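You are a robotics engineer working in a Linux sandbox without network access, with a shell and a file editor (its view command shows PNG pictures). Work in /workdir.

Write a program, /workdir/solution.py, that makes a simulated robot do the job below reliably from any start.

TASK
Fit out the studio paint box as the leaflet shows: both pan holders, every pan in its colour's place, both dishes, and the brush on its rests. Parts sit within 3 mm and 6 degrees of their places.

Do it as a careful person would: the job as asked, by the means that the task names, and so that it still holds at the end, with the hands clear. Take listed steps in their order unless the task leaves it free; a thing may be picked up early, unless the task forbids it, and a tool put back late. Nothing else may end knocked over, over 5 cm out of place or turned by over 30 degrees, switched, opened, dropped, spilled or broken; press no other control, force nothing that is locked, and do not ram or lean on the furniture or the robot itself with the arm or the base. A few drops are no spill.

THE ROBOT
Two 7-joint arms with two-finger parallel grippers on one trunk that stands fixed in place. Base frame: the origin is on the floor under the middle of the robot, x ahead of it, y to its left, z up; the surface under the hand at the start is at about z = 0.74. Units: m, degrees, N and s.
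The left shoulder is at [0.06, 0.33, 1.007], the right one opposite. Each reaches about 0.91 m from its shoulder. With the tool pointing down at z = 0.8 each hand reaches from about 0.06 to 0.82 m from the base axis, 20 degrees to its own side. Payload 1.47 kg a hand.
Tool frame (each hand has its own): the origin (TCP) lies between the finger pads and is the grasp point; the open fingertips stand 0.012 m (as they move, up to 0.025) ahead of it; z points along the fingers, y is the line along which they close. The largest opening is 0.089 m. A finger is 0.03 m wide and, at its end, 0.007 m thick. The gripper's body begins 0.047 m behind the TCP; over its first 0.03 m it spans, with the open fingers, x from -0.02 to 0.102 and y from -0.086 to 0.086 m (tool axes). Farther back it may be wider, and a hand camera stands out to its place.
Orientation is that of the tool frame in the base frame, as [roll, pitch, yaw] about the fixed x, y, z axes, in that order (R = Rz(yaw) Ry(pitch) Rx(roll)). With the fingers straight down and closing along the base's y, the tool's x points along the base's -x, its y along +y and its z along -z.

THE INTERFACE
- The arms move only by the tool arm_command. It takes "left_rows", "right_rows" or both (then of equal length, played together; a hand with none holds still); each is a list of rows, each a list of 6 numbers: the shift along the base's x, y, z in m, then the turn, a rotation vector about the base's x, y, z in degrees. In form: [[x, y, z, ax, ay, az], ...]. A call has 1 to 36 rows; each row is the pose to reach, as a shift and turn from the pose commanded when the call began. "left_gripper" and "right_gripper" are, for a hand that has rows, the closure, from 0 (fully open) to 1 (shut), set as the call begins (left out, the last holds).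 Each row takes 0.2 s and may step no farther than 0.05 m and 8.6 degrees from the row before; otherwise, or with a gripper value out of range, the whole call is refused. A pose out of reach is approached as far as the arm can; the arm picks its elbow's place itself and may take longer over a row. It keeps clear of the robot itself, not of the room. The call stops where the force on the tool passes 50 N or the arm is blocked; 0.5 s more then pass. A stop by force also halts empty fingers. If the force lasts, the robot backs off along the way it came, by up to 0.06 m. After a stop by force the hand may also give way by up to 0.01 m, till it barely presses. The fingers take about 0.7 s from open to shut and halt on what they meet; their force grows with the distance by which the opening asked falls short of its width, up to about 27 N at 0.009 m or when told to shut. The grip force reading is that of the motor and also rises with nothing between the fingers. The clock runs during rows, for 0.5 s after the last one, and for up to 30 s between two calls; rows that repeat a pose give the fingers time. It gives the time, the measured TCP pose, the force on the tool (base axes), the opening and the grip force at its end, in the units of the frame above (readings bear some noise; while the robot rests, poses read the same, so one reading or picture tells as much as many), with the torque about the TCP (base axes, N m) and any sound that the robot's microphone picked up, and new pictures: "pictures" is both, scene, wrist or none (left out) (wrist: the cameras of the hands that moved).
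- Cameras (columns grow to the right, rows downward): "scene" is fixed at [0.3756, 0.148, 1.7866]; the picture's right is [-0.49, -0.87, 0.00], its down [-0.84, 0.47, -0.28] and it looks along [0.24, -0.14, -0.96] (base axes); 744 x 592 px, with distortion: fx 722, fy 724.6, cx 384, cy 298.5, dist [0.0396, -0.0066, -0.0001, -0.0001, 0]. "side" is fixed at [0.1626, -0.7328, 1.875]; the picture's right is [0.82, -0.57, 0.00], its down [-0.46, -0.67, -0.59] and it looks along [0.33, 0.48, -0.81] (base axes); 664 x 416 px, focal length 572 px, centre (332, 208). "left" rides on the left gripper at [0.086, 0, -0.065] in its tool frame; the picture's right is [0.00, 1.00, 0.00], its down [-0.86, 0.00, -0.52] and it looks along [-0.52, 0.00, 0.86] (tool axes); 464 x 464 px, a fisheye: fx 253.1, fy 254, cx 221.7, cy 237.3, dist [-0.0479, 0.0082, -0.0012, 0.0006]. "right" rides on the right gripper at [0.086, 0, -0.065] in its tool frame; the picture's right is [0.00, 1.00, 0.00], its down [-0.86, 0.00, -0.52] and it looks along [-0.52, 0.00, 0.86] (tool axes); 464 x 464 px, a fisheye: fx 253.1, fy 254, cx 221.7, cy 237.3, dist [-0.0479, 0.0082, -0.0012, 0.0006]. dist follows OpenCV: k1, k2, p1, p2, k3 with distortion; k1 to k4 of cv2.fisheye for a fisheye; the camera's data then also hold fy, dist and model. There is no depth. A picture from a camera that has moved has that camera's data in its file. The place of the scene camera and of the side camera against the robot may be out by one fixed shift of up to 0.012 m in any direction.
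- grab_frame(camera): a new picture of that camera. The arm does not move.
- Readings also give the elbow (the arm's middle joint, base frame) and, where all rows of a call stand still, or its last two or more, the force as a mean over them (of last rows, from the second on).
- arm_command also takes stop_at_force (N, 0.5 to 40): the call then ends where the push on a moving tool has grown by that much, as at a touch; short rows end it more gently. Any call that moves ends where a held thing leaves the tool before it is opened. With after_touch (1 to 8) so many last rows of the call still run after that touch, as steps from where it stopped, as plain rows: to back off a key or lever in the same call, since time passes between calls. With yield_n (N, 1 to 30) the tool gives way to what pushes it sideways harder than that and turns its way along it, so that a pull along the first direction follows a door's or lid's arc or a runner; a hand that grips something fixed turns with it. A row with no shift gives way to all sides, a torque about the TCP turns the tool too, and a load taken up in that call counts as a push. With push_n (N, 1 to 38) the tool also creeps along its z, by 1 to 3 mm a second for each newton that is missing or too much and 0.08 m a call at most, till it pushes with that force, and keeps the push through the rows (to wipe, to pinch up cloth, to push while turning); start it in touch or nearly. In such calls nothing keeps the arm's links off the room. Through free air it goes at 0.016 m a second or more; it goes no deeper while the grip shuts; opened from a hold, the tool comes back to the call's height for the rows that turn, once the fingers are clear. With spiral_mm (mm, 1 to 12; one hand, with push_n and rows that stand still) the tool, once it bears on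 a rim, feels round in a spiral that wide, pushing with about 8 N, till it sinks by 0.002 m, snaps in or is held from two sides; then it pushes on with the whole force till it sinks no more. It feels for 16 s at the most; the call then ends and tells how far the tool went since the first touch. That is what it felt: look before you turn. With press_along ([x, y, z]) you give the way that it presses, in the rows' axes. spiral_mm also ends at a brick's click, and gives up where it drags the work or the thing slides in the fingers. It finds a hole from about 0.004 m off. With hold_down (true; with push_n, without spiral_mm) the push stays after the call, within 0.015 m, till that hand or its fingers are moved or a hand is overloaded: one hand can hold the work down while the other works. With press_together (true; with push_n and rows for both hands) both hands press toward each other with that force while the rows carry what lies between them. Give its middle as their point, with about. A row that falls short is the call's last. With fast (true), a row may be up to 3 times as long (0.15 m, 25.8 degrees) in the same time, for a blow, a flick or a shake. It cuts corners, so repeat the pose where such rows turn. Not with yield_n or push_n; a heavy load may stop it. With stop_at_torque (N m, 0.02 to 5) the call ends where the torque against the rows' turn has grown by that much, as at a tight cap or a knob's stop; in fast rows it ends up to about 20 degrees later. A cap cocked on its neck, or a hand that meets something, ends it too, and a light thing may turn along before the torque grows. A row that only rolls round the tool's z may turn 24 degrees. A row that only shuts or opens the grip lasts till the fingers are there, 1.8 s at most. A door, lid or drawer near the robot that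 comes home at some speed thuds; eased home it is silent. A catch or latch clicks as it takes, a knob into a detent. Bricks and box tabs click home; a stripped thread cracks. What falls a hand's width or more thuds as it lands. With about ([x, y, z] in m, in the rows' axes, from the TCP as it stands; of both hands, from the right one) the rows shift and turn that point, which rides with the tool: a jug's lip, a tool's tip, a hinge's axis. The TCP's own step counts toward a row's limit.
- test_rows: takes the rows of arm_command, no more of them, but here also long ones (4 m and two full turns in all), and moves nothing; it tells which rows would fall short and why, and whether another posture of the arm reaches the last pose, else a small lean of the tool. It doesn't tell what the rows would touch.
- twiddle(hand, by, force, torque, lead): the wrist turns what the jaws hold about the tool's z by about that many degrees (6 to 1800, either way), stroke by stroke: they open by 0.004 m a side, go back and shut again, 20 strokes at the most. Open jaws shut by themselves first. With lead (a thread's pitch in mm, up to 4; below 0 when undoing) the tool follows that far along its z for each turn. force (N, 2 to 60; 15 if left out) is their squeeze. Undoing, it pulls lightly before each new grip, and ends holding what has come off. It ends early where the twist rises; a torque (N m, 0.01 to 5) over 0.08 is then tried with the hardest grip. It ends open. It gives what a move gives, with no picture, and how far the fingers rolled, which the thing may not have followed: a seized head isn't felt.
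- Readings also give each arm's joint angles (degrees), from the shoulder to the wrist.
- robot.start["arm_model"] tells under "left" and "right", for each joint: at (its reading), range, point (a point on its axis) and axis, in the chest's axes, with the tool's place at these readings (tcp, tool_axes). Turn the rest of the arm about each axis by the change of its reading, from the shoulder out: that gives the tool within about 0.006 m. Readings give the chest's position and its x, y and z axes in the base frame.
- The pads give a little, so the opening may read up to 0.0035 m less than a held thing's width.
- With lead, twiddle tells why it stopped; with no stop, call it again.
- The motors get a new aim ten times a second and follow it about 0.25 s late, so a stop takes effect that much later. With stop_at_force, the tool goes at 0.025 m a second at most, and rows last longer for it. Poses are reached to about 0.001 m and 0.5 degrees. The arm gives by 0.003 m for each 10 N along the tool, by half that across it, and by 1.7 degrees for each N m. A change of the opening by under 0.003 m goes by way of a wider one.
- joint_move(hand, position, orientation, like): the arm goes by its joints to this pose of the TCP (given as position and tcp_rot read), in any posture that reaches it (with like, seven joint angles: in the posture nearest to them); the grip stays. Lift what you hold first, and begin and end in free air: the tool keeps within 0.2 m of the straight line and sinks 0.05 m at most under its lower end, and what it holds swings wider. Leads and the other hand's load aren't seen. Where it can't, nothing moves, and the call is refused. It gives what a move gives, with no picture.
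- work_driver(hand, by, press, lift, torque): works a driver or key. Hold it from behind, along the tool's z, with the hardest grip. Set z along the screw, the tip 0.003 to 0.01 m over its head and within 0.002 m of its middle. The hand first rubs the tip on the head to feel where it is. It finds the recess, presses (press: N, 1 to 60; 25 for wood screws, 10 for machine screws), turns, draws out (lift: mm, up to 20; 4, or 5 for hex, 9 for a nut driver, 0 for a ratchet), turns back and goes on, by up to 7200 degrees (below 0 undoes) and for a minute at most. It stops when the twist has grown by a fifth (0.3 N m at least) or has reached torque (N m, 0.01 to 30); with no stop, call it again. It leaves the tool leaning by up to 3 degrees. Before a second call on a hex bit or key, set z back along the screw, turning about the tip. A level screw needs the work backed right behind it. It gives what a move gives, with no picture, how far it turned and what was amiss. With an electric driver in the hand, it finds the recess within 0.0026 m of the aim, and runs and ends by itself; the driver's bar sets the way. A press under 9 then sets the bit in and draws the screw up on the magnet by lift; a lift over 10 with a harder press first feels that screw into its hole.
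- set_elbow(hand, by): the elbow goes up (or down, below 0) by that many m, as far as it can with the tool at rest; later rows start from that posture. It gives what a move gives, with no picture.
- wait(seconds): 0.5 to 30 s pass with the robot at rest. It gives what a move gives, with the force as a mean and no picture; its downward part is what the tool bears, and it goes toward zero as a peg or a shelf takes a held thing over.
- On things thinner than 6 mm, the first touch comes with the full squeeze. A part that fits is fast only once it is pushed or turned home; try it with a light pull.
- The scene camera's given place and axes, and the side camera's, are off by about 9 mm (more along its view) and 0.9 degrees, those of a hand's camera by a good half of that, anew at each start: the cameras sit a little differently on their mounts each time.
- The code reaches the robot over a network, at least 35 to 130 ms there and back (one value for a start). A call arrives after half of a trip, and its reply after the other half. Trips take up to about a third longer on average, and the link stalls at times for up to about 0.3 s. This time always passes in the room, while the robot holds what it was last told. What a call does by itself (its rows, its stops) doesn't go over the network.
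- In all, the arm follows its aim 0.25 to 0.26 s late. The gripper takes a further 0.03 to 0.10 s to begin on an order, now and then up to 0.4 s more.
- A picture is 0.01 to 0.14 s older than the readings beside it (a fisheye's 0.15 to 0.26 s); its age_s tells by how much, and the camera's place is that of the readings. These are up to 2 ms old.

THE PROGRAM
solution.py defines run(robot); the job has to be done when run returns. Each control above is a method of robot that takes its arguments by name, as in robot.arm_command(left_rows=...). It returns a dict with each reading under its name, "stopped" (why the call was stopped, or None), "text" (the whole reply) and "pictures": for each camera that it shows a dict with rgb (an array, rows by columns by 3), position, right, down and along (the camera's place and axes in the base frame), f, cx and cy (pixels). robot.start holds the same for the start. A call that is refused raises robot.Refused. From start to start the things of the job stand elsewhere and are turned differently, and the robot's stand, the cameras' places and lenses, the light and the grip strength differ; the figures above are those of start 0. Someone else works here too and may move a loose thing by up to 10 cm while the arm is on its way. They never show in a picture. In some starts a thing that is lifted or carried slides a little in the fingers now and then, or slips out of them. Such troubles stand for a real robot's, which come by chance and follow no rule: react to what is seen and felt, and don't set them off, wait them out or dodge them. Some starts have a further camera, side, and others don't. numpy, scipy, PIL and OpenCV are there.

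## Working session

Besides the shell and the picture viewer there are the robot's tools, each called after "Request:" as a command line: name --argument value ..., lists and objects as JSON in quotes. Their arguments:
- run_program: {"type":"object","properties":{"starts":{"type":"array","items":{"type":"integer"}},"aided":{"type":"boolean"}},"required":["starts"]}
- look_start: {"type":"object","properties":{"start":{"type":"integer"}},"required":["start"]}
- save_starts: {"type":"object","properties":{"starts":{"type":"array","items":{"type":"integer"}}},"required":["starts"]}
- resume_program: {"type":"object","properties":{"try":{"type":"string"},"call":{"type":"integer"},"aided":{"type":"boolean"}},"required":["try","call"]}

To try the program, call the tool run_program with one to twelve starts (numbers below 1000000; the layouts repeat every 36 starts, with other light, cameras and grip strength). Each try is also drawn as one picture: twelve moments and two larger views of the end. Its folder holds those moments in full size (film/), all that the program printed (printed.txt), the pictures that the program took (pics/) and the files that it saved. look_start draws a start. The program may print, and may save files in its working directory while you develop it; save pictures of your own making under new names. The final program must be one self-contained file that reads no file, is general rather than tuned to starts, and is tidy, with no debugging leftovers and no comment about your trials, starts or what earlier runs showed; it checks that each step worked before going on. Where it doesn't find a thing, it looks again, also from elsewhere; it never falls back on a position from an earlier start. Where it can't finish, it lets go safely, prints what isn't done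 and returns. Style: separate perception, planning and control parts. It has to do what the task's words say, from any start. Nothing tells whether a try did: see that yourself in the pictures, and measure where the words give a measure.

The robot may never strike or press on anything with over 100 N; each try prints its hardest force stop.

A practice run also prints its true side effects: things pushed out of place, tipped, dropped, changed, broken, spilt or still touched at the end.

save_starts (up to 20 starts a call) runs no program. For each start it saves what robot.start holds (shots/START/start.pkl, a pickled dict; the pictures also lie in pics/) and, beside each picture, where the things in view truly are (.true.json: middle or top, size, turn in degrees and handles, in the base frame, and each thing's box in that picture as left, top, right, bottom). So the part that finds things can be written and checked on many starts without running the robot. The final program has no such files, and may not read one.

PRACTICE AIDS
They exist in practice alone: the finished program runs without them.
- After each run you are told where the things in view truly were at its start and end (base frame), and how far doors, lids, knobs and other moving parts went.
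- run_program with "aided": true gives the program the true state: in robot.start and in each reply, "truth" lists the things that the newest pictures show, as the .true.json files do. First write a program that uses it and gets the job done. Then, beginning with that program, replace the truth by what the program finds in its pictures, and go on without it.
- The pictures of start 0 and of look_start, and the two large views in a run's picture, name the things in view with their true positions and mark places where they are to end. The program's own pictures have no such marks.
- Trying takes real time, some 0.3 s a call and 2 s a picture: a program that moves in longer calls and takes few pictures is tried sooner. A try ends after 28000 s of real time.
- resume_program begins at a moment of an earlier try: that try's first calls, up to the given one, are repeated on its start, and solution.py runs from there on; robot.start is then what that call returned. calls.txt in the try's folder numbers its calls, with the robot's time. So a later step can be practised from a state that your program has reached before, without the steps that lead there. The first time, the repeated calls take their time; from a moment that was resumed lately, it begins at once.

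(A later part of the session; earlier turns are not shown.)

```bash
cd /workdir && cat src/00_head.py src/10_hand.py src/12_shapes.py
```

```text
"""Fit out the studio paint box as its leaflet shows.

The file has five parts: the known shapes, perception (pictures to poses), planning (poses to
grasps and paths), control (paths to robot calls) and the job itself. Lengths are in metres and
angles in degrees; a pose is a 4 x 4 matrix, or a stack of them.
"""
import functools
import itertools
from collections import Counter
from contextlib import suppress
from dataclasses import dataclass, field, replace

import cv2
import numpy as np
from scipy.optimize import linear_sum_assignment
from scipy.spatial.transform import Rotation

MM = 1e-3
UP = np.array([0.0, 0.0, 1.0])
SIDES = ("left", "right")
HOVER = 43 * MM


# ----------------------------------------------------------------------------------------------
# Geometry
# ----------------------------------------------------------------------------------------------

def unit(v):
    v = np.asarray(v, float)
    return v / (np.linalg.norm(v, axis=-1, keepdims=True) + 1e-12)


def dot(a, b):
    return np.sum(a * b, axis=-1)


def wrap(angle, period=360.0):
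    return (angle + period / 2) % period - period / 2


def pose(position=(0, 0, 0), turn=(0, 0, 0)):
    """The pose with this position and this rotation vector; both may be stacked."""
    position, turn = np.broadcast_arrays(np.asarray(position, float), np.asarray(turn, float))
    out = np.zeros(position.shape[:-1] + (4, 4))
    matrices = Rotation.from_rotvec(np.radians(turn).reshape(-1, 3)).as_matrix()
    out[..., :3, :3] = matrices.reshape(turn.shape + (3,))
    out[..., :3, 3] = position
    out[..., 3, 3] = 1
    return out


def spin(axis, angle):
    """A turn about the x, y or z axis (0, 1, 2)."""
    return pose(turn=np.multiply.outer(angle, np.eye(3)[axis]))


def level(x, y, z, yaw=0.0):
    return pose(np.stack(np.broadcast_arrays(x, y, z), -1), np.multiply.outer(yaw, UP))


def inverse(frame):
    return np.linalg.inv(frame)


def origin(frame):
    return frame[..., :3, 3]


def turn_of(frame):
    """The rotation vector of a pose."""
    vectors = Rotation.from_matrix(frame[..., :3, :3].reshape(-1, 3, 3)).as_rotvec()
    return np.degrees(vectors).reshape(frame.shape[:-2] + (3,))


def yaw_of(frame):
    return np.degrees(np.arctan2(frame[..., 1, 0], frame[..., 0, 0]))


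def lean_of(frame):
    """How far a pose's z axis is from upright."""
    return np.degrees(np.arccos(np.clip(frame[..., 2, 2], -1, 1)))


def rotate(frame, vectors):
    return vectors @ np.swapaxes(frame[..., :3, :3], -1, -2)


def transform(frame, points):
    return rotate(frame, points) + frame[..., None, :3, 3]


def nudge(frame, shift=(0, 0, 0), turn=(0, 0, 0)):
    """A pose shifted, and turned about its own origin, along the base's axes."""
    out = pose(turn=turn) @ frame
    position = origin(frame) + np.asarray(shift, float)
    out = np.broadcast_to(out, np.broadcast_shapes(out.shape, position.shape[:-1] + (4, 4))).copy()
    out[..., :3, 3] = position
    return out


def above(frame, height=HOVER):
    return nudge(frame, np.multiply.outer(height, UP))


def step_between(a, b):
    """The shift and the turn that nudge the pose a to b."""
    return origin(b) - origin(a), turn_of(b @ inverse(a))


def turn_between(a, b):
    """The shortest rotation vector that takes the unit vector a to b."""
    axis = np.cross(a, b)
    return unit(axis) * np.degrees(np.arctan2(np.linalg.norm(axis, axis=-1), dot(a, b)))[..., None]


def grid(*values):
    """One flat array per argument, together running through every combination."""
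    return [g.ravel() for g in np.meshgrid(*values, indexing="ij")]


CORNERS = np.array(list(itertools.product((-1.0, 1.0), repeat=3)))


class Solids:
    """A set of oriented blocks, for tests of clearance and of sight."""

    def __init__(self, frames=(), halves=()):
        self.frames = np.asarray(frames, float).reshape(-1, 4, 4)
        self.halves = np.asarray(halves, float).reshape(-1, 3)

    @classmethod
    def spanning(cls, *spans):
        """Blocks along the axes, each given as x0, x1, y0, y1, z0, z1 in mm."""
        spans = np.array(spans, float).reshape(-1, 3, 2) * MM
        return cls(pose(spans.mean(2)), np.ptp(spans, axis=2) / 2)

    @classmethod
    def join(cls, sets):
        sets = [cls()] + list(sets)
        return cls(np.concatenate([s.frames for s in sets]), np.concatenate([s.halves for s in sets]))

    def __len__(self):
        return len(self.halves)

    def __getitem__(self, index):
        return Solids(self.frames[index], self.halves[index])

    def at(self, frame):
        return Solids(frame @ self.frames, self.halves)

    def grown(self, margin):
        return Solids(self.frames, np.maximum(self.halves + margin, 1e-5))

    def corners(self):
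        return transform(self.frames, CORNERS * self.halves[:, None])

    def _local(self, points):
        return (points[..., None, :, :] - origin(self.frames)[:, None]) @ self.frames[:, :3, :3]

    def distances(self, points):
        """From each block (rows) to each point (columns)."""
        outside = np.abs(self._local(np.reshape(points, (-1, 3)))) - self.halves[:, None]
        return np.linalg.norm(np.maximum(outside, 0), axis=-1)

    def near(self, points, radius):
        return self[self.distances(points).min(1, initial=np.inf) < radius]

    def _entries(self, starts, ends):
        """For each line, the share of its length at which it first enters a block."""
        start = self._local(starts)
        span = self._local(ends) - start + 1e-12
        a, b = (-self.halves[:, None] - start) / span, (self.halves[:, None] - start) / span
        enter, leave = np.minimum(a, b).max(-1), np.maximum(a, b).min(-1)
        return np.where((enter < leave) & (leave > 0), enter, np.inf).min(0, initial=np.inf)

    def hide(self, eye, points):
        """Which points lie behind or inside a block, seen from the eye."""
        return self._entries(eye[None], points) < 1

    def top(self, points):
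        """The height of the highest block over or under each point."""
        ground = np.reshape(points, (-1, 3)) * [1, 1, 0]
        return 2 - self._entries(ground + 2 * UP, ground + UP)

    def clearance(self, movers, frames, limit=20 * MM):
        """The least gap to the blocks `movers` at each of these poses (below 0: overlap)."""
        placed = (frames.reshape(-1, 1, 4, 4) @ movers.frames).reshape(-1, 4, 4)
        halves = np.tile(movers.halves, (len(placed) // len(movers), 1))
        close = self.distances(origin(placed)) < np.linalg.norm(halves, axis=1) + limit
        i, j = np.nonzero(close)
        gaps = np.full(len(placed), limit)
        np.minimum.at(gaps, j, block_gaps(self.frames[i], self.halves[i], placed[j], halves[j]))
        return gaps.reshape(frames.shape[:-2] + (len(movers),)).min(-1)


def block_gaps(frames_a, halves_a, frames_b, halves_b):
    """The widest gap along any separating axis, for pairs of blocks."""
    to_a = np.swapaxes(frames_a[:, :3, :3], 1, 2)
    turn = to_a @ frames_b[:, :3, :3]
    shift = (to_a @ (origin(frames_b) - origin(frames_a))[..., None])[..., 0]
    own, other = np.broadcast_to(np.eye(3), turn.shape), np.swapaxes(turn, 1, 2)
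    crossed = np.cross(own[:, :, None], other[:, None]).reshape(-1, 9, 3)
    axes = np.concatenate([own, other, crossed], 1)
    length = np.linalg.norm(axes, axis=2)
    gaps = (np.abs(dot(axes, shift[:, None])) - dot(np.abs(axes), halves_a[:, None])
            - dot(np.abs(axes @ turn), halves_b[:, None]))
    return np.where(length > 0.05, gaps / np.maximum(length, 0.05), -np.inf).max(1, initial=-np.inf)


# ----------------------------------------------------------------------------------------------
# Known shapes: the hand
# ----------------------------------------------------------------------------------------------

OPENINGS = np.array([0, 17.9, 30.5, 44.5, 62, 89]) * MM
CLOSURES = np.array([1, 0.8, 0.65, 0.5, 0.3, 0])
TIP_REACHES = np.array([24.4, 25.5, 25.0, 23.6, 20.6, 12.5]) * MM
PAD_HALF_WIDTH = 15 * MM

HAND_BODY = Solids.spanning((-25, 25, -55, 55, -90, -47), (-38, 38, -55, 55, -140, -90),
                            (-58, -32, -17, 17, -125, -78), (-48, 48, -48, 48, -270, -140))
HAND_CAMERA = Solids.spanning((72, 110, -17, 17, -100, -61), (20, 80, -25, 25, -105, -68))


def closure_for(opening):
    return float(np.interp(opening, OPENINGS, CLOSURES))


def tip_reach(opening):
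    """How far the fingertips stand ahead of the TCP."""
    return np.interp(opening, OPENINGS, TIP_REACHES)


def finger_solids(opening, widest=None):
    """Both fingers in the tool frame; with `widest`, the room they sweep in opening to that."""
    widest = opening if widest is None else widest
    inner, outer = opening / MM / 2, widest / MM / 2
    tip = max(tip_reach(opening), tip_reach(widest)) / MM
    finger = [(-15, 15, inner, outer + 7, tip - 40, tip), (-8, 8, inner, outer + 13.5, tip - 40, tip - 7),
              (-13, 13, inner, outer + 30, tip - 53, tip - 38),
              (-13, 13, inner, min(outer + 52, 86), tip - 75, tip - 50)]
    return Solids.spanning(*finger, *[(x0, x1, -y1, -y0, z0, z1) for x0, x1, y0, y1, z0, z1 in finger])


def hand_solids(opening, widest=None):
    return Solids.join([finger_solids(opening, widest), HAND_BODY, HAND_CAMERA])


# ----------------------------------------------------------------------------------------------
# Known shapes: the kit and its surroundings (drawn in mm)
# ----------------------------------------------------------------------------------------------

@dataclass(eq=False)
class Edges:
    """Short straight pieces of a shape's edges.

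    Each has two ends, the normals of the faces on its left and right, and a sign: 1 if the left
    face looks lighter than what lies beyond the edge, -1 if darker, 0 if it may be either.
    `channels` mixes the colours in which that is judged. The edges of a `turned` shape are its
    outline, which faces the eye from any side of its x axis.
    """
    ends: np.ndarray
    faces: np.ndarray
    signs: np.ndarray
    channels: np.ndarray = field(default_factory=lambda: np.eye(3, dtype=np.float32))
    turned: bool = False

    @classmethod
    def join(cls, *sets):
        return cls(*(np.concatenate([getattr(s, key) for s in sets]) for key in ("ends", "faces", "signs")))

    @classmethod
    def outline(cls, corners, z, sign=0, hole=False):
        """The border of a face that looks up; its corners run anticlockwise."""
        points = np.c_[corners[::-1] if hole else corners, np.full(len(corners), z)] * MM
        ends = np.stack([points, np.roll(points, -1, 0)], 1)
        walls = np.cross(unit(ends[:, 1] - ends[:, 0]), UP)
        return cls(ends, np.stack([np.broadcast_to(UP, walls.shape), walls], 1), np.full(len(ends), sign))

    @classmethod
    def block(cls, size):
        ends, faces = [], []
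        for a, b in itertools.combinations(CORNERS, 2):
            if np.sum(a != b) == 1:
                ends.append(np.array([a, b]) * size / 2 * MM)
                faces.append(np.diag(a)[a == b])
        return cls(np.array(ends), np.array(faces), np.zeros(len(ends)))

    def at(self, frame):
        return replace(self, ends=transform(frame, self.ends), faces=rotate(frame, self.faces))

    def split(self, length):
        """The same edges in pieces of about this length."""
        counts = np.maximum(np.round(np.linalg.norm(self.ends[:, 1] - self.ends[:, 0], axis=1) / length), 1)
        index = np.repeat(np.arange(len(counts)), counts.astype(int))
        shares = np.concatenate([np.c_[np.arange(n), np.arange(n) + 1] / n for n in counts])[..., None]
        ends = self.ends[index, :1] * (1 - shares) + self.ends[index, 1:] * shares
        return replace(self, ends=ends, faces=self.faces[index], signs=self.signs[index])

    def facing(self, frames, eye):
        """The poses at which to draw these edges for an eye."""
        if not self.turned:
            return frames
        sight = ((eye - origin(frames))[..., None, :] @ frames[..., :3, :3])[..., 0, :]
        return frames @ spin(0, np.degrees(np.arctan2(-sight[..., 1], sight[..., 2])))


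def rectangle(length, width, x=0.0, y=0.0):
    return np.array([[-1, -1], [1, -1], [1, 1], [-1, 1]]) * [length / 2, width / 2] + [x, y]


def circle(radius, x=0.0, y=0.0, count=20):
    angles = np.arange(count) * 2 * np.pi / count
    return np.c_[np.cos(angles), np.sin(angles)] * radius * (1 + 3.3 / count ** 2) + [x, y]


@dataclass(eq=False)
class Shape:
    """What is known of a kind of thing.

    `size` is that of its main body, centred on its origin. It looks the same after a turn by `period`.
    """
    name: str
    size: np.ndarray
    edges: Edges
    solids: Solids
    period: float = 180.0

    def __post_init__(self):
        self.size = np.array(self.size) * MM


class Face:
    """The face of a pan that looks up when the pan is turned by `lie`."""

    RIM = 1.3 * MM

    def __init__(self, shape, lie=(0, 0, 0)):
        self.shape, self.lie, self.painted = shape, pose(turn=lie), not any(lie)
        self.size = np.abs(self.lie[:3, :3]) @ shape.size
        self.frame = inverse(self.lie) @ pose([0, 0, self.size[2] / 2])

    def probes(self, slack):
        """Its middle, then three rings of points: inside its border, on its rim and outside it."""
        along, side = grid([-0.85, -0.3, 0.3, 0.85], [-1, 1])
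        lengthwise = np.r_[np.c_[along, 0 * side], np.c_[0 * side, along]]
        outward = np.r_[np.c_[0 * along, side], np.c_[side, 0 * along]]
        steps = (-self.RIM - slack, -0.4 * self.RIM, slack) if self.painted else (-slack, slack, slack)
        half = self.size[:2] / 2
        points = np.concatenate([[[0, 0]]] + [lengthwise * (half + steps[0]) + outward * (half + s) for s in steps])
        return np.c_[points, np.zeros(len(points))].astype(np.float32)

    @property
    def edges(self):
        length, width = self.size[:2] / MM
        outlines = [Edges.outline(rectangle(length, width), 0, sign=1)]
        if self.painted:
            outlines.append(Edges.outline(rectangle(length - 2 * self.RIM / MM, width - 2 * self.RIM / MM), 0, sign=-1))
        return Edges.join(*outlines).at(self.frame)


def pan_shape(name, width, length):
    edges = Edges.block(np.array([width, length, 10]))
    return Shape(name, (width, length, 10), edges,
                 Solids.spanning((-width / 2, width / 2, -length / 2, length / 2, -5, 5)))


def pocket_places(count):
    return (np.arange(count) - (count - 1) / 2) * 186 / count


def holder_shape(name, pan, count):
    pocket, width = pan.size[:2] / MM + 1.6, pan.size[1] / MM + 8
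    edges = Edges.join(Edges.outline(rectangle(200, width), 4, sign=1),
                       *[Edges.outline(rectangle(*pocket, x), 4, sign=1, hole=True) for x in pocket_places(count)])
    solids = Solids.spanning((-100, 100, -width / 2, width / 2, -4, 4),
                             (-100, -97, -8, 8, 4, 18), (97, 100, -8, 8, 4, 18))
    return Shape(name, (200, width, 8), edges.split(25 * MM), solids)


def dish_shape():
    edges = Edges.join(Edges.outline(circle(27), 9.5, sign=1), Edges.outline(circle(23.5), 10.5, sign=1, hole=True))
    bands = Solids.join([Solids.spanning((-27, 27, -7.3, 7.3, 2, 11), (-22, 22, -6, 6, -11, 2)).at(spin(2, angle))
                         for angle in range(0, 180, 30)])
    return Shape("dish", (54, 54, 22), edges, bands, period=1.0)


def brush_shape():
    """Its outline, and the rims of the handle's end and of the ferrule where they show against something else."""
    lengths, radii = np.array([-47.5, -15, 27, 35, 39.5, 50.5]), np.array([4.4, 4.9, 4.9, 3.2, 3.5, 0.4])
    sides = Edges.outline(np.r_[np.c_[lengths, -radii], np.c_[lengths, radii][::-1]], 0, sign=1)
    rims = [Edges(np.array([[[x, y, z], [x, -y, z]]]) * MM, unit([[normal, normal]]), np.ones(1)) for x, y, z, normal
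            in ((-48.5, 2.5, 3.6, (1, 0, 0.4)), (-48.5, 2.5, -3.6, (-1, 0, 0)), (35, -2, 2.8, (0, 0, 1)))]
    edges = Edges.join(Edges(sides.ends[:-1], sides.faces[:-1], sides.signs[:-1]), *rims)
    edges = replace(edges, channels=np.array([[1], [0], [-1]], np.float32), turned=True).split(10 * MM)
    return Shape("brush", (96, 10, 10), edges, Solids.spanning((-49, 51, -5, 5, -5, 5)), period=360.0)


def rest_solids(y=0.0, z=0.0):
    """The two forks that bear the brush, standing at this height."""
    forks = [(x - 3, x + 3, y0, y1, z, z + height) for x in (-22, 22)
             for y0, y1, height in ((y - 8.5, y + 8.5, 6), (y - 8.5, y - 5.5, 12), (y + 5.5, y + 8.5, 12))]
    return Solids.spanning(*forks)


def box_shape():
    """The origin is the middle of the top face."""
    hollows = [rectangle(202, 40, 0, 56), rectangle(202, 29, 0, 5), circle(23, -83, -50), circle(23, 83, -50)]
    edges = Edges.join(Edges.outline(rectangle(232, 168), 0),
                       *[Edges.outline(h, 0, sign=1, hole=True) for h in hollows])
    solids = Solids.join([Solids.spanning((-116, 116, -84, 84, -18, 0)), rest_solids(-50)])
    return Shape("box", (232, 168, 18), edges.split(16 * MM), solids)


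def leaflet_shape():
    """The origin is the middle of the lower edge; the board leans away along y."""
    edges = Edges.join(*[Edges.outline(rectangle(x1 - x0, y1 - y0, (x0 + x1) / 2, (y0 + y1) / 2), 0, sign=-1)
                         for x0, x1, y0, y1 in LEAFLET_PANELS])
    solids = Solids.join([Solids.spanning((-211, 211, 6, 306, -8, 0)).at(LEAFLET_SLOPE),
                          Solids.spanning((-211, 211, 5, 175, 0, 5), (-2000, 2000, 175, 200, 0, 1000))])
    return Shape("leaflet", (420, 297, 0), edges.split(20 * MM).at(LEAFLET_SLOPE), solids)


HOLLOW = 4 * MM
LEAFLET_SLOPE = spin(0, 60)
LEAFLET_PANELS = ((57, 194.3, 21.3, 120.3), (-94, 43, 33.7, 120.3))
LEAFLET_PLAN_MIDDLE, LEAFLET_PLAN_SCALE = np.array([125.7, 70.8]), 0.592
LEAFLET_SHADE = 0.78

FULL_PAN, HALF_PAN = pan_shape("full pan", 19, 30), pan_shape("half pan", 16, 19)
FULL_HOLDER, HALF_HOLDER = holder_shape("full pan holder", FULL_PAN, 7), holder_shape("half pan holder", HALF_PAN, 8)
DISH, BRUSH, BOX, LEAFLET = dish_shape(), brush_shape(), box_shape(), leaflet_shape()
MAT = Shape("mat", (230, 230, 9), Edges.block(np.array([230, 230, 9])).split(20 * MM),
            Solids.spanning((-115, 115, -115, 115, -4.5, 4.5)))
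STRIP = Shape("strip", (8, 86, 10), Edges.block(np.array([8, 86, 10])).split(20 * MM),
              Solids.spanning((-4, 4, -43, 43, -5, 5)))
CRADLE = Shape("cradle", (50, 17, 12), Edges.join(*[Edges.outline(rectangle(6, 17, x), 10) for x in (-22, 22)]),
               rest_solids())
PANS, HOLDERS = (FULL_PAN, HALF_PAN), (FULL_HOLDER, HALF_HOLDER)
LIES = ((0, 0, 0), (0, 90, 0), (90, 0, 0), (0, -90, 0), (-90, 0, 0), (0, 180, 0))
FACES = [Face(shape, lie) for shape in PANS for lie in LIES[:3]]


@dataclass
class Row:
    """A holder, the pans that it takes, and where its slot lies across the box (mm)."""
    holder: Shape
    pan: Shape
    count: int
    y: float


ROWS = (Row(FULL_HOLDER, FULL_PAN, 7, 56), Row(HALF_HOLDER, HALF_PAN, 8, 5))


@dataclass(eq=False)
class Place:
    """Where a part belongs, in the box's frame; a pan's place also has its pocket's number and its holder's place."""
    name: str
    shape: Shape
    frame: np.ndarray
    step: int
    pocket: int = None
    within: "Place" = None


def kit_places():
    """Every part's place, with the leaflet's step that fills it."""
    places = []
    for step, row in enumerate(ROWS, 3):
        slot = Place(row.holder.name, row.holder, pose(np.array([0, row.y, 0]) * MM), 2)
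        places += [slot] + [Place(f"{row.pan.name} {n + 1}", row.pan, pose(np.array([x, row.y, 5]) * MM), step, n, slot)
                            for n, x in enumerate(pocket_places(row.count))]
    places += [Place(f"dish {n}", DISH, pose(np.array([x, -50, 7]) * MM), 5) for n, x in ((1, -83), (2, 83))]
    places.append(Place("brush", BRUSH, pose(np.array([0, -50, 11]) * MM), 5))
    return sorted(places, key=lambda place: place.step)


PLACES = kit_places()


@dataclass(eq=False)
class Thing:
    """A shape at a pose. A part that sits where it belongs has that `seat`; a pan has the `tint` that was seen."""
    shape: Shape
    frame: np.ndarray
    quality: float = 1.0
    tint: np.ndarray = None
    seat: Place = None
    inspected: bool = False

    @property
    def position(self):
        return origin(self.frame)

    @property
    def solids(self):
        return self.shape.solids.at(self.frame)

    @property
    def upright(self):
        return lean_of(self.frame) < 1

    def unseat(self):
        """It may no longer sit in its place, and needs a closer look."""
        self.seat, self.inspected, self.quality = None, False, 0.5
```

```bash
cd /workdir && cat src/20_camera.py src/22_fit.py
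```

```text
# ----------------------------------------------------------------------------------------------
# Perception: the hand cameras
# ----------------------------------------------------------------------------------------------

class Camera:
    """A fisheye camera on a hand: its lens, its mount in the tool frame and its colour cast."""

    FIELD = 58.0

    def __init__(self, data, tool):
        self.focal = np.array([data["f"], data["fy"]], np.float32)
        self.centre = np.array([data["cx"], data["cy"]], np.float32)
        self.bend = np.array(data["dist"], np.float32)
        self.shape = data["rgb"].shape[:2]
        frame = pose(data["position"])
        frame[:3, :3] = Rotation.from_matrix(np.c_[data["right"], data["down"], data["along"]]).as_matrix()
        self.mount = inverse(tool) @ frame
        self.balance = np.ones(3, np.float32)
        self._masks = {}

    def _stretch(self, angle):
        square = angle * angle
        k = self.bend
        return 1 + square * (k[0] + square * (k[1] + square * (k[2] + square * k[3])))

    def pixels(self, local):
        """Where points given in the camera's own frame appear."""
        radius = np.hypot(local[..., 0], local[..., 1]) + 1e-9
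        angle = np.minimum(np.arctan2(radius, local[..., 2]), 1.5)
        return local[..., :2] * (angle * self._stretch(angle) / radius)[..., None] * self.focal + self.centre

    def rays(self, pixels):
        offset = (pixels - self.centre) / self.focal
        radius = np.linalg.norm(offset, axis=-1, keepdims=True) + 1e-9
        angle = radius
        for _ in range(6):
            angle = radius / self._stretch(angle)
        return np.concatenate([offset / radius * np.sin(angle), np.cos(angle)], -1)

    def mask(self, opening):
        """1 where the picture shows the room, 0 at its rim and where the hand is in the way."""
        key = round(opening / MM)
        if key not in self._masks:
            rows, columns = self.shape
            rays = self.rays(np.stack(np.meshgrid(np.arange(0, columns, 2), np.arange(0, rows, 2)), -1) + 0.5)
            hand = Solids.join([finger_solids(opening).grown(0.8 * MM), HAND_BODY])
            hidden = hand.hide(origin(self.mount), transform(self.mount, rays.reshape(-1, 3)))
            free = ~hidden.reshape(rays.shape[:2]) & (rays[..., 2] > np.cos(np.radians(self.FIELD)))
            free = cv2.resize(free.astype(np.uint8), (columns, rows), interpolation=cv2.INTER_NEAREST)
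            free = cv2.erode(free, np.ones((5, 5), np.uint8), borderValue=0)
            self._masks[key] = free.astype(np.float32)
        return self._masks[key]


def sample(image, pixels):
    """The image's values at these places, 0 outside it."""
    flat = np.ascontiguousarray(pixels, np.float32).reshape(-1, 2)
    padded = np.zeros((len(flat) // 1024 + 1, 1024, 2), np.float32)
    padded.reshape(-1, 2)[:len(flat)] = flat
    values = cv2.remap(image, padded, None, cv2.INTER_LINEAR)
    return values.reshape((-1,) + image.shape[2:])[:len(flat)].reshape(pixels.shape[:-1] + image.shape[2:])


class Picture:
    """One picture of a hand camera, with the tool pose at which it was taken."""

    def __init__(self, camera, rgb, tool, opening):
        self.camera, self.rgb, self.tool, self.opening = camera, rgb, tool, opening

    @property
    def frame(self):
        return self.tool @ self.camera.mount

    @property
    def eye(self):
        return origin(self.frame)

    @property
    def image(self):
        return self.rgb * self.camera.balance

    def project(self, points):
        frame = self.frame.astype(points.dtype)
        return self.camera.pixels((points - origin(frame)) @ frame[:3, :3])

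    def shows(self, pixels):
        return sample(self.camera.mask(self.opening), pixels) > 0.99


# ----------------------------------------------------------------------------------------------
# Perception: matching a shape's edges to pictures
# ----------------------------------------------------------------------------------------------

FREE, LEVEL, SLIDING = [0, 1, 2, 3, 4, 5], [0, 1, 2, 5], [0, 1, 5]


def best_pictures(pictures, point, count, cover=Solids()):
    """The nearest pictures that show this point."""
    showing = [p for p in pictures if p.shows(p.project(point[None]))[0] and not cover.hide(p.eye, point[None])[0]]
    return sorted(showing, key=lambda p: np.linalg.norm(p.eye - point))[:count]


def draw_edges(edges, frames, picture):
    """For each pose and edge piece: its ends in the picture, and whether it shows as a clear edge."""
    to_camera = (inverse(picture.frame) @ edges.facing(frames, picture.eye)).astype(np.float32)
    local = transform(to_camera, edges.ends.reshape(-1, 3).astype(np.float32))
    pixels = picture.camera.pixels(local).reshape(len(frames), -1, 2, 2)
    eye = -(origin(to_camera)[:, None] @ to_camera[:, :3, :3])[:, 0]
    heights = eye @ edges.faces.reshape(-1, 3).T - dot(edges.faces, edges.ends[:, :1]).ravel()
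    facing = heights.reshape(len(frames), -1, 2) / np.linalg.norm(eye, axis=1)[:, None, None]
    left, right = facing[..., 0], facing[..., 1]
    clear = np.where(edges.signs != 0, left > 0.2, np.maximum(left, right) > 0.15)
    return pixels, clear & picture.shows((pixels[:, :, 0] + pixels[:, :, 1]) / 2)


def across(pixels):
    """The lengths of pieces in a picture, and the unit vectors to their left."""
    span = pixels[..., 1, :] - pixels[..., 0, :]
    length = np.hypot(span[..., 0], span[..., 1]) + 1e-6
    return length, span[..., ::-1] * np.array([1, -1], np.float32) / length[..., None]


def contrast(difference, signs):
    """The size of a colour difference, counting only channels that have the expected sign."""
    difference = np.where(signs[..., None] * difference < 0, 0, difference)
    return np.sqrt(np.einsum("...i,...i", difference, difference) / difference.shape[-1])


class Score:
    """Rates poses of a model by how well these pictures show it; `width` is the slack in pixels."""

    def __init__(self, pictures, width=1.35):
        self.pictures, self.width = pictures, width
        self.images = [self.prepare(p.image) for p in pictures]

    def best(self, model, frames, count):
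        return frames[np.argsort(-self(model, frames))[:count]]

    def climb(self, model, frames, shift, turn, moves=FREE, rounds=6, count=40):
        """Improve each of these poses by random trials that grow finer; gives them and their scores, best first."""
        random = np.random.default_rng(0)
        spread = np.isin(np.arange(6), moves) * np.repeat([shift, turn], 3)
        rows = np.arange(len(frames))
        for done in range(rounds):
            steps = random.normal(size=(len(frames), count, 6)) * spread * 0.3 ** (done / (rounds - 1))
            steps[:, 0] = 0
            trials = nudge(frames[:, None], steps[..., :3], steps[..., 3:])
            scores = self(model, trials)
            best = np.take_along_axis(steps, np.argsort(-scores, 1)[:, :4, None], 1).mean(1)
            trials[:, 0] = nudge(frames, best[:, :3], best[:, 3:])
            scores[:, 0] = self(model, trials[:, 0])
            frames, values = trials[rows, scores.argmax(1)], scores.max(1)
        order = np.argsort(-values)
        return frames[order], values[order]


class EdgeScore(Score):
    """The share of a shape's edges that lie on edges in the pictures."""

    FIRM = 0.12

    def prepare(self, image):
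        return np.log(cv2.GaussianBlur(image, (0, 0), self.width * 0.55) + 0.1)

    def __call__(self, edges, frames):
        flat = frames.reshape(-1, 4, 4)
        found, sought = np.zeros(len(flat)), np.full(len(flat), 10.0)
        for picture, image in zip(self.pictures, self.images):
            pixels, clear = draw_edges(edges, flat, picture)
            pose_index, piece = np.nonzero(clear)
            pixels = pixels[clear]
            length, left = across(pixels)
            difference = 0
            for share in (0.2, 0.5, 0.8):
                spot = pixels[:, 0] * share + pixels[:, 1] * (1 - share)
                difference += sample(image, spot + self.width * left) - sample(image, spot - self.width * left)
            strength = contrast(difference @ edges.channels / 3, edges.signs[piece].astype(np.float32)) ** 1.5
            found += np.bincount(pose_index, length * strength / (strength + self.FIRM ** 1.5), len(flat))
            sought += np.bincount(pose_index, length, len(flat))
        return (found / sought).reshape(frames.shape[:-2])


class FaceScore(Score):
    """How well a pan's face has the colour of its middle right up to its border, and no farther.

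    The weakest of its four sides counts most, so that a piece of something longer rates low.
    """

    def prepare(self, image):
        return cv2.GaussianBlur(image, (0, 0), self.width * 0.3)

    def __call__(self, face, frames):
        def by_side(ring):
            return ring.reshape(-1, 2, 4, 2).mean(2).reshape(-1, 4)

        flat = (frames @ face.frame).reshape(-1, 4, 4).astype(np.float32)
        total, weight = np.zeros((len(flat), 4)), 0.2
        for picture, image in zip(self.pictures, self.images):
            pixel = np.linalg.norm(picture.eye - origin(flat[0])) / picture.camera.focal[0]
            slack = max(self.width * pixel, (self.width - 0.7) * 1.2 * MM)
            pixels = picture.project(transform(flat, face.probes(slack)))
            colours, shown = sample(image, pixels), picture.shows(pixels)
            apart = colours[:, 1:] - colours[:, :1]
            inside, rim, outside = np.split(np.sqrt(np.einsum("...i,...i", apart, apart) / 3), 3, 1)
            step = np.maximum(np.maximum(rim, outside) - inside, 0)
            rating = 1.6 * by_side(step / (step + 0.3))
            if not face.painted:
                lighter = colours[:, :1].mean(2) / (by_side(colours[:, -16:].mean(2)).mean(1, keepdims=True) + 0.01)
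                rating *= np.clip(1.5 - 5 * saturation(colours[:, :1]), 0, 1) * np.clip(5 * (lighter - 0.95), 0, 1)
            facing = dot(unit(picture.eye - origin(flat)), flat[:, :3, 2])
            share = np.clip(2 * facing - 0.5, 0, 1)[:, None] * shown[:, :1] * (by_side(shown[:, -16:]) == 1)
            total, weight = total + share * rating, weight + share
        sides = total / weight
        return (0.6 * sides.mean(1) + 0.4 * sides.min(1)).reshape(frames.shape[:-2])


def saturation(colours):
    """How far colours are from the white of the pans."""
    return np.ptp(colours / np.float32([1, 1, 1.08]), axis=-1) / (colours.mean(-1) + 0.02)


def match_edges(edges, frame, picture, reach, cover):
    """Look across each edge piece for the edge in the picture: points, targets, directions, weights."""
    pixels, clear = (a[0] for a in draw_edges(edges, frame[None], picture))
    placed = edges.at(edges.facing(frame, picture.eye))
    points = placed.ends.mean(1)
    slant = dot(placed.faces, unit(picture.eye - points)[:, None]).min(1)
    clear &= ((edges.signs != 0) | (slant < 0) | (slant > 0.2)) & ~cover.hide(picture.eye, points)
    points, pixels, signs = points[clear], pixels[clear], edges.signs[clear]
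    length, left = across(pixels)
    middle = picture.project(points)
    offsets = np.arange(-reach - 1, reach + 1.01, 0.25)
    spots = (middle[:, None, None] + left[:, None, None] * offsets[:, None, None]
             + (pixels[:, 1] - pixels[:, 0])[:, None, None] * np.linspace(-0.35, 0.35, 7)[:, None])
    profile = sample(picture.image, spots).mean(2)
    slope = contrast((profile[:, 6:] - profile[:, :-6]) @ edges.channels, signs[:, None])
    offsets = offsets[3:-3]
    peaks = (slope[:, 1:-1] >= slope[:, :-2]) & (slope[:, 1:-1] > slope[:, 2:])
    index = np.argmax(peaks * slope[:, 1:-1] * np.exp(-0.5 * (offsets[1:-1] / reach) ** 2), 1) + 1
    rows = np.arange(len(index))
    before, top, after = slope[rows, index - 1], slope[rows, index], slope[rows, index + 1]
    offset = offsets[index] + 0.125 * np.clip((before - after) / (before - 2 * top + after - 1e-9), -1, 1)
    relative = top / (profile.mean((1, 2)) + 0.1)
    weights = peaks[rows, index - 1] * np.minimum(length / 10, 1.5) * relative ** 2 / (relative ** 2 + 0.1 ** 2)
    return points, middle + left * offset[:, None], left, weights


def fit(edges, frame, pictures, moves, reaches=(3, 2, 1.5), cover=Solids(), cameras=()):
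    """Move a shape's edges until they meet those in the pictures; the mounts of `cameras` are fitted too.

    Gives the pose, and the share of the edges that were then found in place.
    """
    edges = edges.split(max(np.ptp(edges.ends, axis=(0, 1)).max() / 12, 6 * MM))
    scales = np.repeat([MM, 1.0], 3)
    quality = 0.0
    for reach in reaches:
        matches = [match_edges(edges, frame, p, reach, cover) for p in pictures]
        weights = np.concatenate([np.zeros(0)] + [m[3] for m in matches])
        if weights.sum() < 2:
            return frame, 0.0
        mounts = [camera.mount for camera in cameras]

        def apply(change):
            step = np.zeros(6)
            step[moves] = change[:len(moves)]
            for camera, mount, part in zip(cameras, mounts, change[len(moves):].reshape(-1, 6) * scales):
                camera.mount = mount @ pose(part[:3], part[3:])
            return nudge(frame, step[:3] * MM, step[3:])

        def misses(change):
            motion = apply(change) @ inverse(frame)
            return np.concatenate([dot(p.project(transform(motion, points)) - targets, left)
                                   for p, (points, targets, left, _) in zip(pictures, matches)])

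        count = len(moves) + 6 * len(cameras)
        start = misses(np.zeros(count))
        slopes = np.stack([(misses(0.1 * row) - start) / 0.1 for row in np.eye(count)], 1)
        change = np.zeros(count)
        for tolerance in reach * np.array([1, 0.5, 0.3, 0.25, 0.25]):
            trust = weights / (1 + ((start + slopes @ change) / tolerance) ** 2)
            change = -np.linalg.solve(slopes.T * trust @ slopes + 0.02 * np.eye(count), slopes.T * trust @ start)
        found = (weights > 0.1) & (np.abs(start + slopes @ change) < 0.8)
        frame, quality = apply(change), found.mean()
    return frame, quality
```

```bash
cd /workdir && cat src/24_find.py src/26_pans.py
```

```text
# ----------------------------------------------------------------------------------------------
# Perception: the large things, found by their colours
# ----------------------------------------------------------------------------------------------

def balance_colours(camera, pictures):
    """Scale a camera's channels so that the table, which fills most of its pictures, reads 1."""
    values = np.concatenate([p.rgb[camera.mask(p.opening) > 0][::37] for p in pictures if p.camera is camera])
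    lightness = values.sum(1, dtype=float)
    camera.balance = (1 / np.median(values[lightness > np.median(lightness)], 0)).astype(np.float32)


def mosaic(pictures, points, layer=lambda picture: picture.image, focus=4):
    """What the pictures show at these points, the near and steep views counting most."""
    points = points.astype(np.float32)
    total, weight = 0.0, 1e-9
    for picture in pictures:
        pixels, sight = picture.project(points), picture.eye.astype(np.float32) - points
        share = picture.shows(pixels) * (0.25 * sight[..., 2] / np.einsum("...i,...i", sight, sight)) ** focus
        total = total + sample(layer(picture), pixels) * share[..., None]
        weight = weight + share
    return total / weight[..., None]


def hue_mask(colours, red, blue):
    """Where the ratios of red and of blue to green lie within these bounds."""
    green = colours[..., 1] + 1e-3
    r, b = colours[..., 0] / green, colours[..., 2] / green
    return ((red[0] < r) & (r < red[1]) & (blue[0] < b) & (b < blue[1]) & (green > 0.05)).astype(np.float32)


HUES = {"box": ((1.1, 1.6), (0.72, 1.05)), "mat": ((0.6, 0.94), (1.02, 1.2)), "holder": ((0.9, 1.05), (1.13, 1.5)),
        "brush": ((1.1, 1.6), (0.0, 0.65)), "table": ((0.93, 1.07), (0.92, 1.07)), "print": ((1.25, 2.0), (0.7, 1.1)),
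        "strip": ((1.05, 1.4), (0.55, 0.92))}
WORK_AREA = np.array([[0.24, -0.68], [1.0, 0.68]])


class Chart:
    """A grid over the table, for pictures from straight above; rows run along x."""

    def __init__(self, cell):
        self.cell = cell
        self.xy = np.stack(np.meshgrid(*(np.arange(*ends, cell) for ends in WORK_AREA.T), indexing="ij"), -1)

    def points(self, z):
        return np.concatenate([self.xy, np.full(self.xy.shape[:2] + (1,), z)], -1)

    def footprint(self, solids):
        mask = np.zeros(self.xy.shape[:2], np.uint8)
        for corners in solids.corners():
            cells = np.round((corners[:, :2] - self.xy[0, 0]) / self.cell)[:, ::-1].astype(np.int32)
            cv2.fillConvexPoly(mask, cv2.convexHull(cells), 1)
        return mask

    def best_rectangle(self, mask, size, border):
        """The place and yaw where a rectangle holds most of the mask, with least of it just outside."""
        reach = int((np.hypot(*size[:2]) / 2 + border) / self.cell)
        x, y = np.mgrid[-reach:reach + 1, -reach:reach + 1] * self.cell
        best = -np.inf, None, None
        for yaw in np.arange(0, 180, 4.0):
            c, s = np.cos(np.radians(yaw)), np.sin(np.radians(yaw))
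            outside = np.maximum(np.abs(c * x + s * y) - size[0] / 2, np.abs(c * y - s * x) - size[1] / 2)
            inner, outer = outside < 0, (outside >= 0) & (outside < border)
            response = cv2.filter2D(mask, -1, inner / inner.sum() - outer / outer.sum(), borderType=cv2.BORDER_CONSTANT)
            if response.max() > best[0]:
                best = response.max(), self.xy.reshape(-1, 2)[response.argmax()], yaw
        return best


def find_box(pictures, table):
    chart = Chart(4 * MM)
    top = table + BOX.size[2]
    wood = hue_mask(mosaic(pictures, chart.points(top)), *HUES["box"])
    cover, place, yaw = chart.best_rectangle(wood, BOX.size, 16 * MM)
    if cover < 0.25:
        return None
    frames = level(*place, top, yaw + np.array([0, 180]))
    score = EdgeScore(best_pictures(pictures, origin(frames[0]), 8), width=2.5)
    frames, scores = score.climb(BOX.edges, frames, 4 * MM, 2, SLIDING)
    return Thing(BOX, frames[0], scores[0])


def calibrate(cameras, pictures, box):
    """Fit the cameras' mounts and the box's pose together, trying the box either way round."""
    views = [p for camera in cameras
             for p in best_pictures([p for p in pictures if p.camera is camera], box.position, 9)]
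    outline = Edges.outline(rectangle(*BOX.size[:2] / MM), 0)
    frame, _ = fit(outline, box.frame, views, LEVEL, (16, 12, 8, 5, 3), cameras=cameras)
    frames = frame @ spin(2, np.array([0, 180]))
    frame = frames[EdgeScore(views, width=1.8)(BOX.edges, frames).argmax()]
    box.frame, box.quality = fit(BOX.edges, frame, views, LEVEL, (3, 2, 1.5, 1.5), cameras=cameras)


def find_mats(pictures, table):
    chart = Chart(4 * MM)
    top = table + MAT.size[2]
    colours = mosaic(pictures, chart.points(top))
    mask = np.maximum(hue_mask(colours, *HUES["mat"]), hue_mask(colours, *HUES["holder"]))
    mats = []
    while True:
        cover, place, yaw = chart.best_rectangle(mask, MAT.size, 16 * MM)
        if cover < 0.5:
            return mats
        guess = level(*place, top - MAT.size[2] / 2, yaw)
        views = best_pictures(pictures, origin(guess), 8)
        frames, _ = EdgeScore(views, width=2.5).climb(MAT.edges, guess[None], 5 * MM, 2, SLIDING, count=100)
        mats.append(Thing(MAT, *fit(MAT.edges, frames[0], views, SLIDING)))
        mask[chart.footprint(mats[-1].solids) > 0] = 0


def find_leaflet(pictures, table):
    """Slide the board's plane away from the robot until its two large brown panels appear on it."""
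    cell = 6 * MM
    depths, sideways, heights = np.arange(0.6, 1.0, cell), np.arange(-0.5, 0.5, cell), np.arange(0, 0.13, cell)
    boards = level(depths, 0, table, -90)
    u, v = np.meshgrid(sideways, heights)
    points = transform(boards @ LEAFLET_SLOPE, np.c_[u.ravel(), v.ravel(), 0 * u.ravel()])
    brown = mosaic(pictures, points, lambda p: hue_mask(p.image, *HUES["print"])[..., None].repeat(2, 2), focus=2)
    u, v = np.meshgrid(np.arange(-35, 36) * cell / MM, heights / MM)
    panels = sum((x0 < u) & (u < x1) & (y0 < v) & (v < y1) for x0, x1, y0, y1 in LEAFLET_PANELS).astype(np.float32)
    fits = np.array([cv2.matchTemplate(layer, panels - panels.mean(), cv2.TM_CCORR)[0]
                     for layer in brown[..., 0].reshape(len(depths), len(heights), -1).astype(np.float32)])
    i, j = np.unravel_index(fits.argmax(), fits.shape)
    frame = boards[i] @ pose([sideways[j + 35], 0, 0])
    views = best_pictures(pictures, origin(frame @ LEAFLET_SLOPE @ pose([0.05, 0.06, 0])), 6)
    frames, _ = EdgeScore(views, width=3).climb(LEAFLET.edges, frame[None], 6 * MM, 2, SLIDING, count=150)
    leaflet = Thing(LEAFLET, *fit(LEAFLET.edges, frames[0], views, SLIDING, (5, 3, 2)))
    return leaflet if leaflet.quality > 0.3 else None


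def read_leaflet(pictures, leaflet):
    """The colour that the leaflet's view from above shows in each pocket, for each size of pan."""
    paints = {}
    for row in ROWS:
        pockets = np.c_[pocket_places(row.count), np.full(row.count, row.y)]
        spots = np.c_[LEAFLET_PLAN_MIDDLE + LEAFLET_PLAN_SCALE * pockets, np.zeros(row.count)] * MM
        spots = transform(leaflet.frame @ LEAFLET_SLOPE, spots)
        paints[row.pan] = np.array([colour_at(spot, best_pictures(pictures, spot, 3)) for spot in spots]) / LEAFLET_SHADE
    return paints


def colour_at(point, views):
    """The colour there; the darker readings count most, since glare only lightens."""
    patch = np.stack(grid([-1, 0, 1], [-1, 0, 1]), -1)
    readings = [sample(p.image, p.project(point[None]) + patch).mean(0) for p in views]
    return np.quantile(readings or [[0, 0, 0]], 0.35, axis=0)


def find_long_things(shapes, hue, pictures, table, known):
    """One thing for each of these shapes: long patches of their colour, each matched in every way it can lie."""
    chart = Chart(3 * MM)
    hidden = chart.footprint(known) > 0
    masks = {z: hue_mask(mosaic(pictures, chart.points(z)), *HUES[hue]) * ~hidden
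             for z in table + np.array([12, 25]) * MM}
    found, missing, smallest = [], list(shapes), shapes[-1]
    for _ in range(len(shapes) + 2):
        cover, place, yaw, z = max(((*chart.best_rectangle(mask, smallest.size, 12 * MM), z)
                                    for z, mask in masks.items()), key=lambda patch: patch[0])
        if cover < 0.2 or not missing:
            break
        guess, views = level(*place, table, yaw), best_pictures(pictures, np.r_[place, z], 5)
        thing = max((match_long_thing(shape, guess, views) for shape in set(missing)), key=lambda t: t.quality)
        if thing.quality > 0.4:
            found.append(thing)
            missing.remove(thing.shape)
        for mask in masks.values():
            mask[chart.footprint(smallest.solids.at(guess).grown(8 * MM)) > 0] = 0
    return found


def match_long_thing(shape, guess, views):
    """A holder, strip or brush as it lies, at any height over a level guess on the table."""
    if shape is BRUSH:
        turns = spin(2, np.tile([0, 180], 3)) @ spin(1, np.repeat([0, 9, -9], 2))
    else:
        turns = pose(turn=[(0, 0, 0)] + [(0, 5, 0), (0, -5, 0), (20, 0, 0), (-20, 0, 0), (40, 0, 0), (-40, 0, 0)]
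                     * (shape in HOLDERS))
    shifts = pose(np.stack(grid(np.arange(-12, 13, 4), np.arange(-9, 10, 3), np.arange(5, 34, 3.5)), 1) * MM)
    rough, fine = EdgeScore(views, width=2.2), EdgeScore(views)
    frames = np.concatenate([rough.best(shape.edges, guess @ shifts @ turn, 6 if lean_of(turn) < 1 else 2)
                             for turn in turns])
    frames, _ = rough.climb(shape.edges, frames, 2 * MM, 1.5, rounds=3, count=25)
    frames, _ = fine.climb(shape.edges, frames[:8], 1 * MM, 0.8, rounds=3, count=25)
    return level_or_leaning(shape, frames[0], views)


def level_or_leaning(shape, frame, views):
    """Fit a shape from this guess; it counts as level unless leaning fits clearly better."""
    leaning, _ = fit(shape.edges, frame, views, FREE)
    leaning = shape.edges.facing(leaning, origin(leaning) + UP)
    flat, _ = fit(shape.edges, level(*origin(leaning), yaw_of(leaning)), views, LEVEL)
    scores = EdgeScore(views)(shape.edges, np.array([flat, leaning]))
    return Thing(shape, leaning, scores[1]) if scores[1] > scores[0] + 0.04 else Thing(shape, flat, scores[0])


def find_clutter(pictures, table, known):
    """Whatever else covers a wide patch of the table, or is no table at all, as low and high blocks."""
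    chart = Chart(6 * MM)
    colours = mosaic(pictures, chart.points(table + 5 * MM))
    other = (hue_mask(colours, *HUES["table"]) == 0) & (chart.footprint(known.grown(8 * MM)) == 0)
    other = cv2.morphologyEx(other.astype(np.uint8), cv2.MORPH_CLOSE, np.ones((2, 2)))
    other &= cv2.dilate(cv2.morphologyEx(other, cv2.MORPH_OPEN, np.ones((7, 7))), np.ones((7, 7)))
    spans = []
    for mask, height in ((other, 12), (cv2.erode(other, np.ones((5, 5))), 45)):
        for x, row in zip(chart.xy[::2, 0, 0] / MM, mask[::2]):
            ends = (np.flatnonzero(np.diff(np.r_[0, row, 0])) - 0.5) * chart.cell + chart.xy[0, 0, 1]
            spans += [(x - 6, x + 6, y0, y1, 0, height) for y0, y1 in ends.reshape(-1, 2) / MM]
    return Solids.spanning(*spans).at(level(0, 0, table))


# ----------------------------------------------------------------------------------------------
# Perception: pans and dishes, found where a small patch of even colour has a closed border
# ----------------------------------------------------------------------------------------------

def even_patches(picture, floors, cover):
    """Where such patches lie if they are a pan's height over the ground, and their areas (mm2)."""
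    image = cv2.GaussianBlur(picture.image, (0, 0), 0.8)
    slope = np.sqrt(sum(cv2.Sobel(image, -1, *way) ** 2 for way in ((1, 0), (0, 1))).mean(2)) / 8 / (image.mean(2) + 0.4)
    patches = []
    for limit in (0.015, 0.035):
        even = (slope < limit) | (picture.camera.mask(picture.opening) == 0)
        _, _, stats, middles = cv2.connectedComponentsWithStats(even.astype(np.uint8), connectivity=4)
        compact = (stats[:, 4] >= 8) & (stats[:, 4] > 0.3 * stats[:, 2] * stats[:, 3])
        patches.append(np.c_[middles, stats[:, 4]][compact])
    patches = np.concatenate(patches)
    rays = rotate(picture.frame, picture.camera.rays(patches[:, :2]))
    rays, counts = rays[rays[:, 2] < -0.45], patches[rays[:, 2] < -0.45, 2]
    points = np.tile(origin(floors.frames[0]), (len(rays), 1))
    for _ in range(3):
        ranges = (floors.top(points) + 11 * MM - picture.eye[2]) / rays[:, 2]
        points = picture.eye + rays * ranges[:, None]
    areas = counts * (ranges / picture.camera.focal[0] / MM) ** 2 / -rays[:, 2]
    within = np.all((WORK_AREA[0] < points[:, :2]) & (points[:, :2] < WORK_AREA[1]), axis=1)
    return np.c_[points, areas][within & (ranges < 0.42) & ~cover.hide(picture.eye, points)]


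def agreed_spots(patches, areas, radius, least):
    """Where at least so many pictures have a patch whose area lies within these bounds, the surest first."""
    kept = [p[(areas[0] < p[:, 3]) & (p[:, 3] < areas[1]), :3] for p in patches]
    points, sources = np.concatenate(kept), np.repeat(np.arange(len(kept)), [len(k) for k in kept])
    together = np.linalg.norm(points[:, None, :2] - points[:, :2], axis=2) < radius
    votes = np.array([len(set(sources[row])) for row in together], int)
    spots = []
    for index in np.argsort(-votes)[:np.sum(votes >= least)]:
        spot = points[together[index]].mean(0)
        if all(np.linalg.norm((spot - other)[:2]) > 1.25 * radius for other in spots):
            spots.append(spot)
    return spots


def match_dish(spot, pictures, floors):
    views = best_pictures(pictures, spot, 5)
    x, y, lift = grid(np.arange(-10, 11, 2.5) * MM, np.arange(-10, 11, 2.5) * MM, np.arange(4, 20, 3) * MM)
    frames = level(spot[0] + x, spot[1] + y, floors.top(spot) + lift)
    rough, fine = EdgeScore(views, 2.0), EdgeScore(views)
    frames, _ = rough.climb(DISH.edges, rough.best(DISH.edges, frames, 5), 1.2 * MM, 7, rounds=3, count=30)
    frames, _ = fine.climb(DISH.edges, frames, 0.7 * MM, 4, rounds=4, count=30)
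    return level_or_leaning(DISH, frames[0], views)


LEANS = pose(turn=[(25, 0, 0), (-25, 0, 0), (0, 35, 0), (0, -35, 0)])


def depth_below(shape, frame):
    """How far a shape's body reaches below its origin at this pose."""
    return np.abs(frame[..., 2, :3]) @ shape.size / 2


def match_pan(spot, pictures, floors, kit, solids):
    """The pan that the pictures show best near a spot: level on any face, or leaning where the ground is uneven.

    Over the `kit` it may also lie in a hollow, or on what is already there.
    """
    x, y, yaw = grid(np.arange(-6, 7, 3) * MM, np.arange(-6, 7, 3) * MM, np.arange(0, 180, 15))
    around = np.c_[x, y, 0 * x]
    solids, floor, in_kit = solids.near(spot, 0.15), floors.top(spot + around), kit.top(spot)[0]
    levels = [floor, in_kit] if np.isfinite(in_kit) else [floor]
    tops = np.array([bed.top(spot + 3 * around[::12]) for bed in (floors, solids)])
    lowest, uneven = tops.min(1).mean(), np.ptp(tops) > 2 * MM
    views = best_pictures(pictures, np.r_[spot[:2], floor.max() + 10 * MM], 5, solids)
    rough, fine = FaceScore(views[:3], 2.8), FaceScore(views)
    found = [Thing(HALF_PAN, pose(spot), 0.0)]

    def search(face, frames, moves, rounds, doubt):
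        frames = frames[solids.near(spot, 40 * MM).distances(origin(frames)).min(0, initial=1) > 4 * MM]
        if len(frames):
            frames, scores = fine.climb(face, rough.best(face, frames, 4), 1.4 * MM, 6, moves, rounds, 5 * rounds)
            sunk = max(-solids.clearance(face.shape.solids, frames[0]) - 2.5 * MM, 0)
            found.append(Thing(face.shape, frames[0], scores[0] - doubt - 0.15 * sunk / MM))

    for face in FACES:
        for z in levels:
            flat = level(spot[0] + x, spot[1] + y, z + face.size[2] / 2, yaw) @ face.lie
            search(face, flat, SLIDING, 5, 0 if face.painted else 0.04)
        if face.painted and uneven:
            search(face, np.concatenate([level(spot[0] + x, spot[1] + y, lowest + depth_below(face.shape, lean), yaw)
                                         @ lean for lean in LEANS]), FREE, 8, 0.08)
    return read_paint(max(found, key=lambda pan: pan.quality), pictures, solids)


def read_paint(pan, pictures, solids):
    """Tell a pan's painted face from its white base, by colour or by a lighter rim; the pan is turned over to suit."""
    def look(frame):
        normal, points = frame[:3, 2], transform(frame @ face.frame, face.probes(0))
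        spot, rim = points[0] + 3 * MM * (UP - normal * normal[2]), np.split(points[1:], 3)[1]
        views = best_pictures([p for p in pictures if unit(p.eye - spot) @ normal > 0.3], spot, 5, solids)
        if not views:
            return 0.11, frame, None
        tint = colour_at(spot, views)
        lighter = np.median([np.quantile(sample(p.image, p.project(rim)).mean(1), 0.3) for p in views])
        return saturation(tint) + max(lighter / (tint.mean() + 0.02) - 1, 0), frame, tint

    face = Face(pan.shape)
    sides = look(pan.frame), look(pan.frame @ spin(1, 180))
    _, pan.frame, pan.tint = max(sides, key=lambda side: side[0])
    return pan


def tint_distance(a, b):
    """Between every colour of a (rows) and of b (columns): mostly by hue, a little by lightness."""
    a, b = (np.c_[c / (c.sum(1, keepdims=True) + 0.01), 0.15 * np.log(c.mean(1) + 0.05)] for c in (a, b))
    return np.linalg.norm(a[:, None] - b, axis=2)
```

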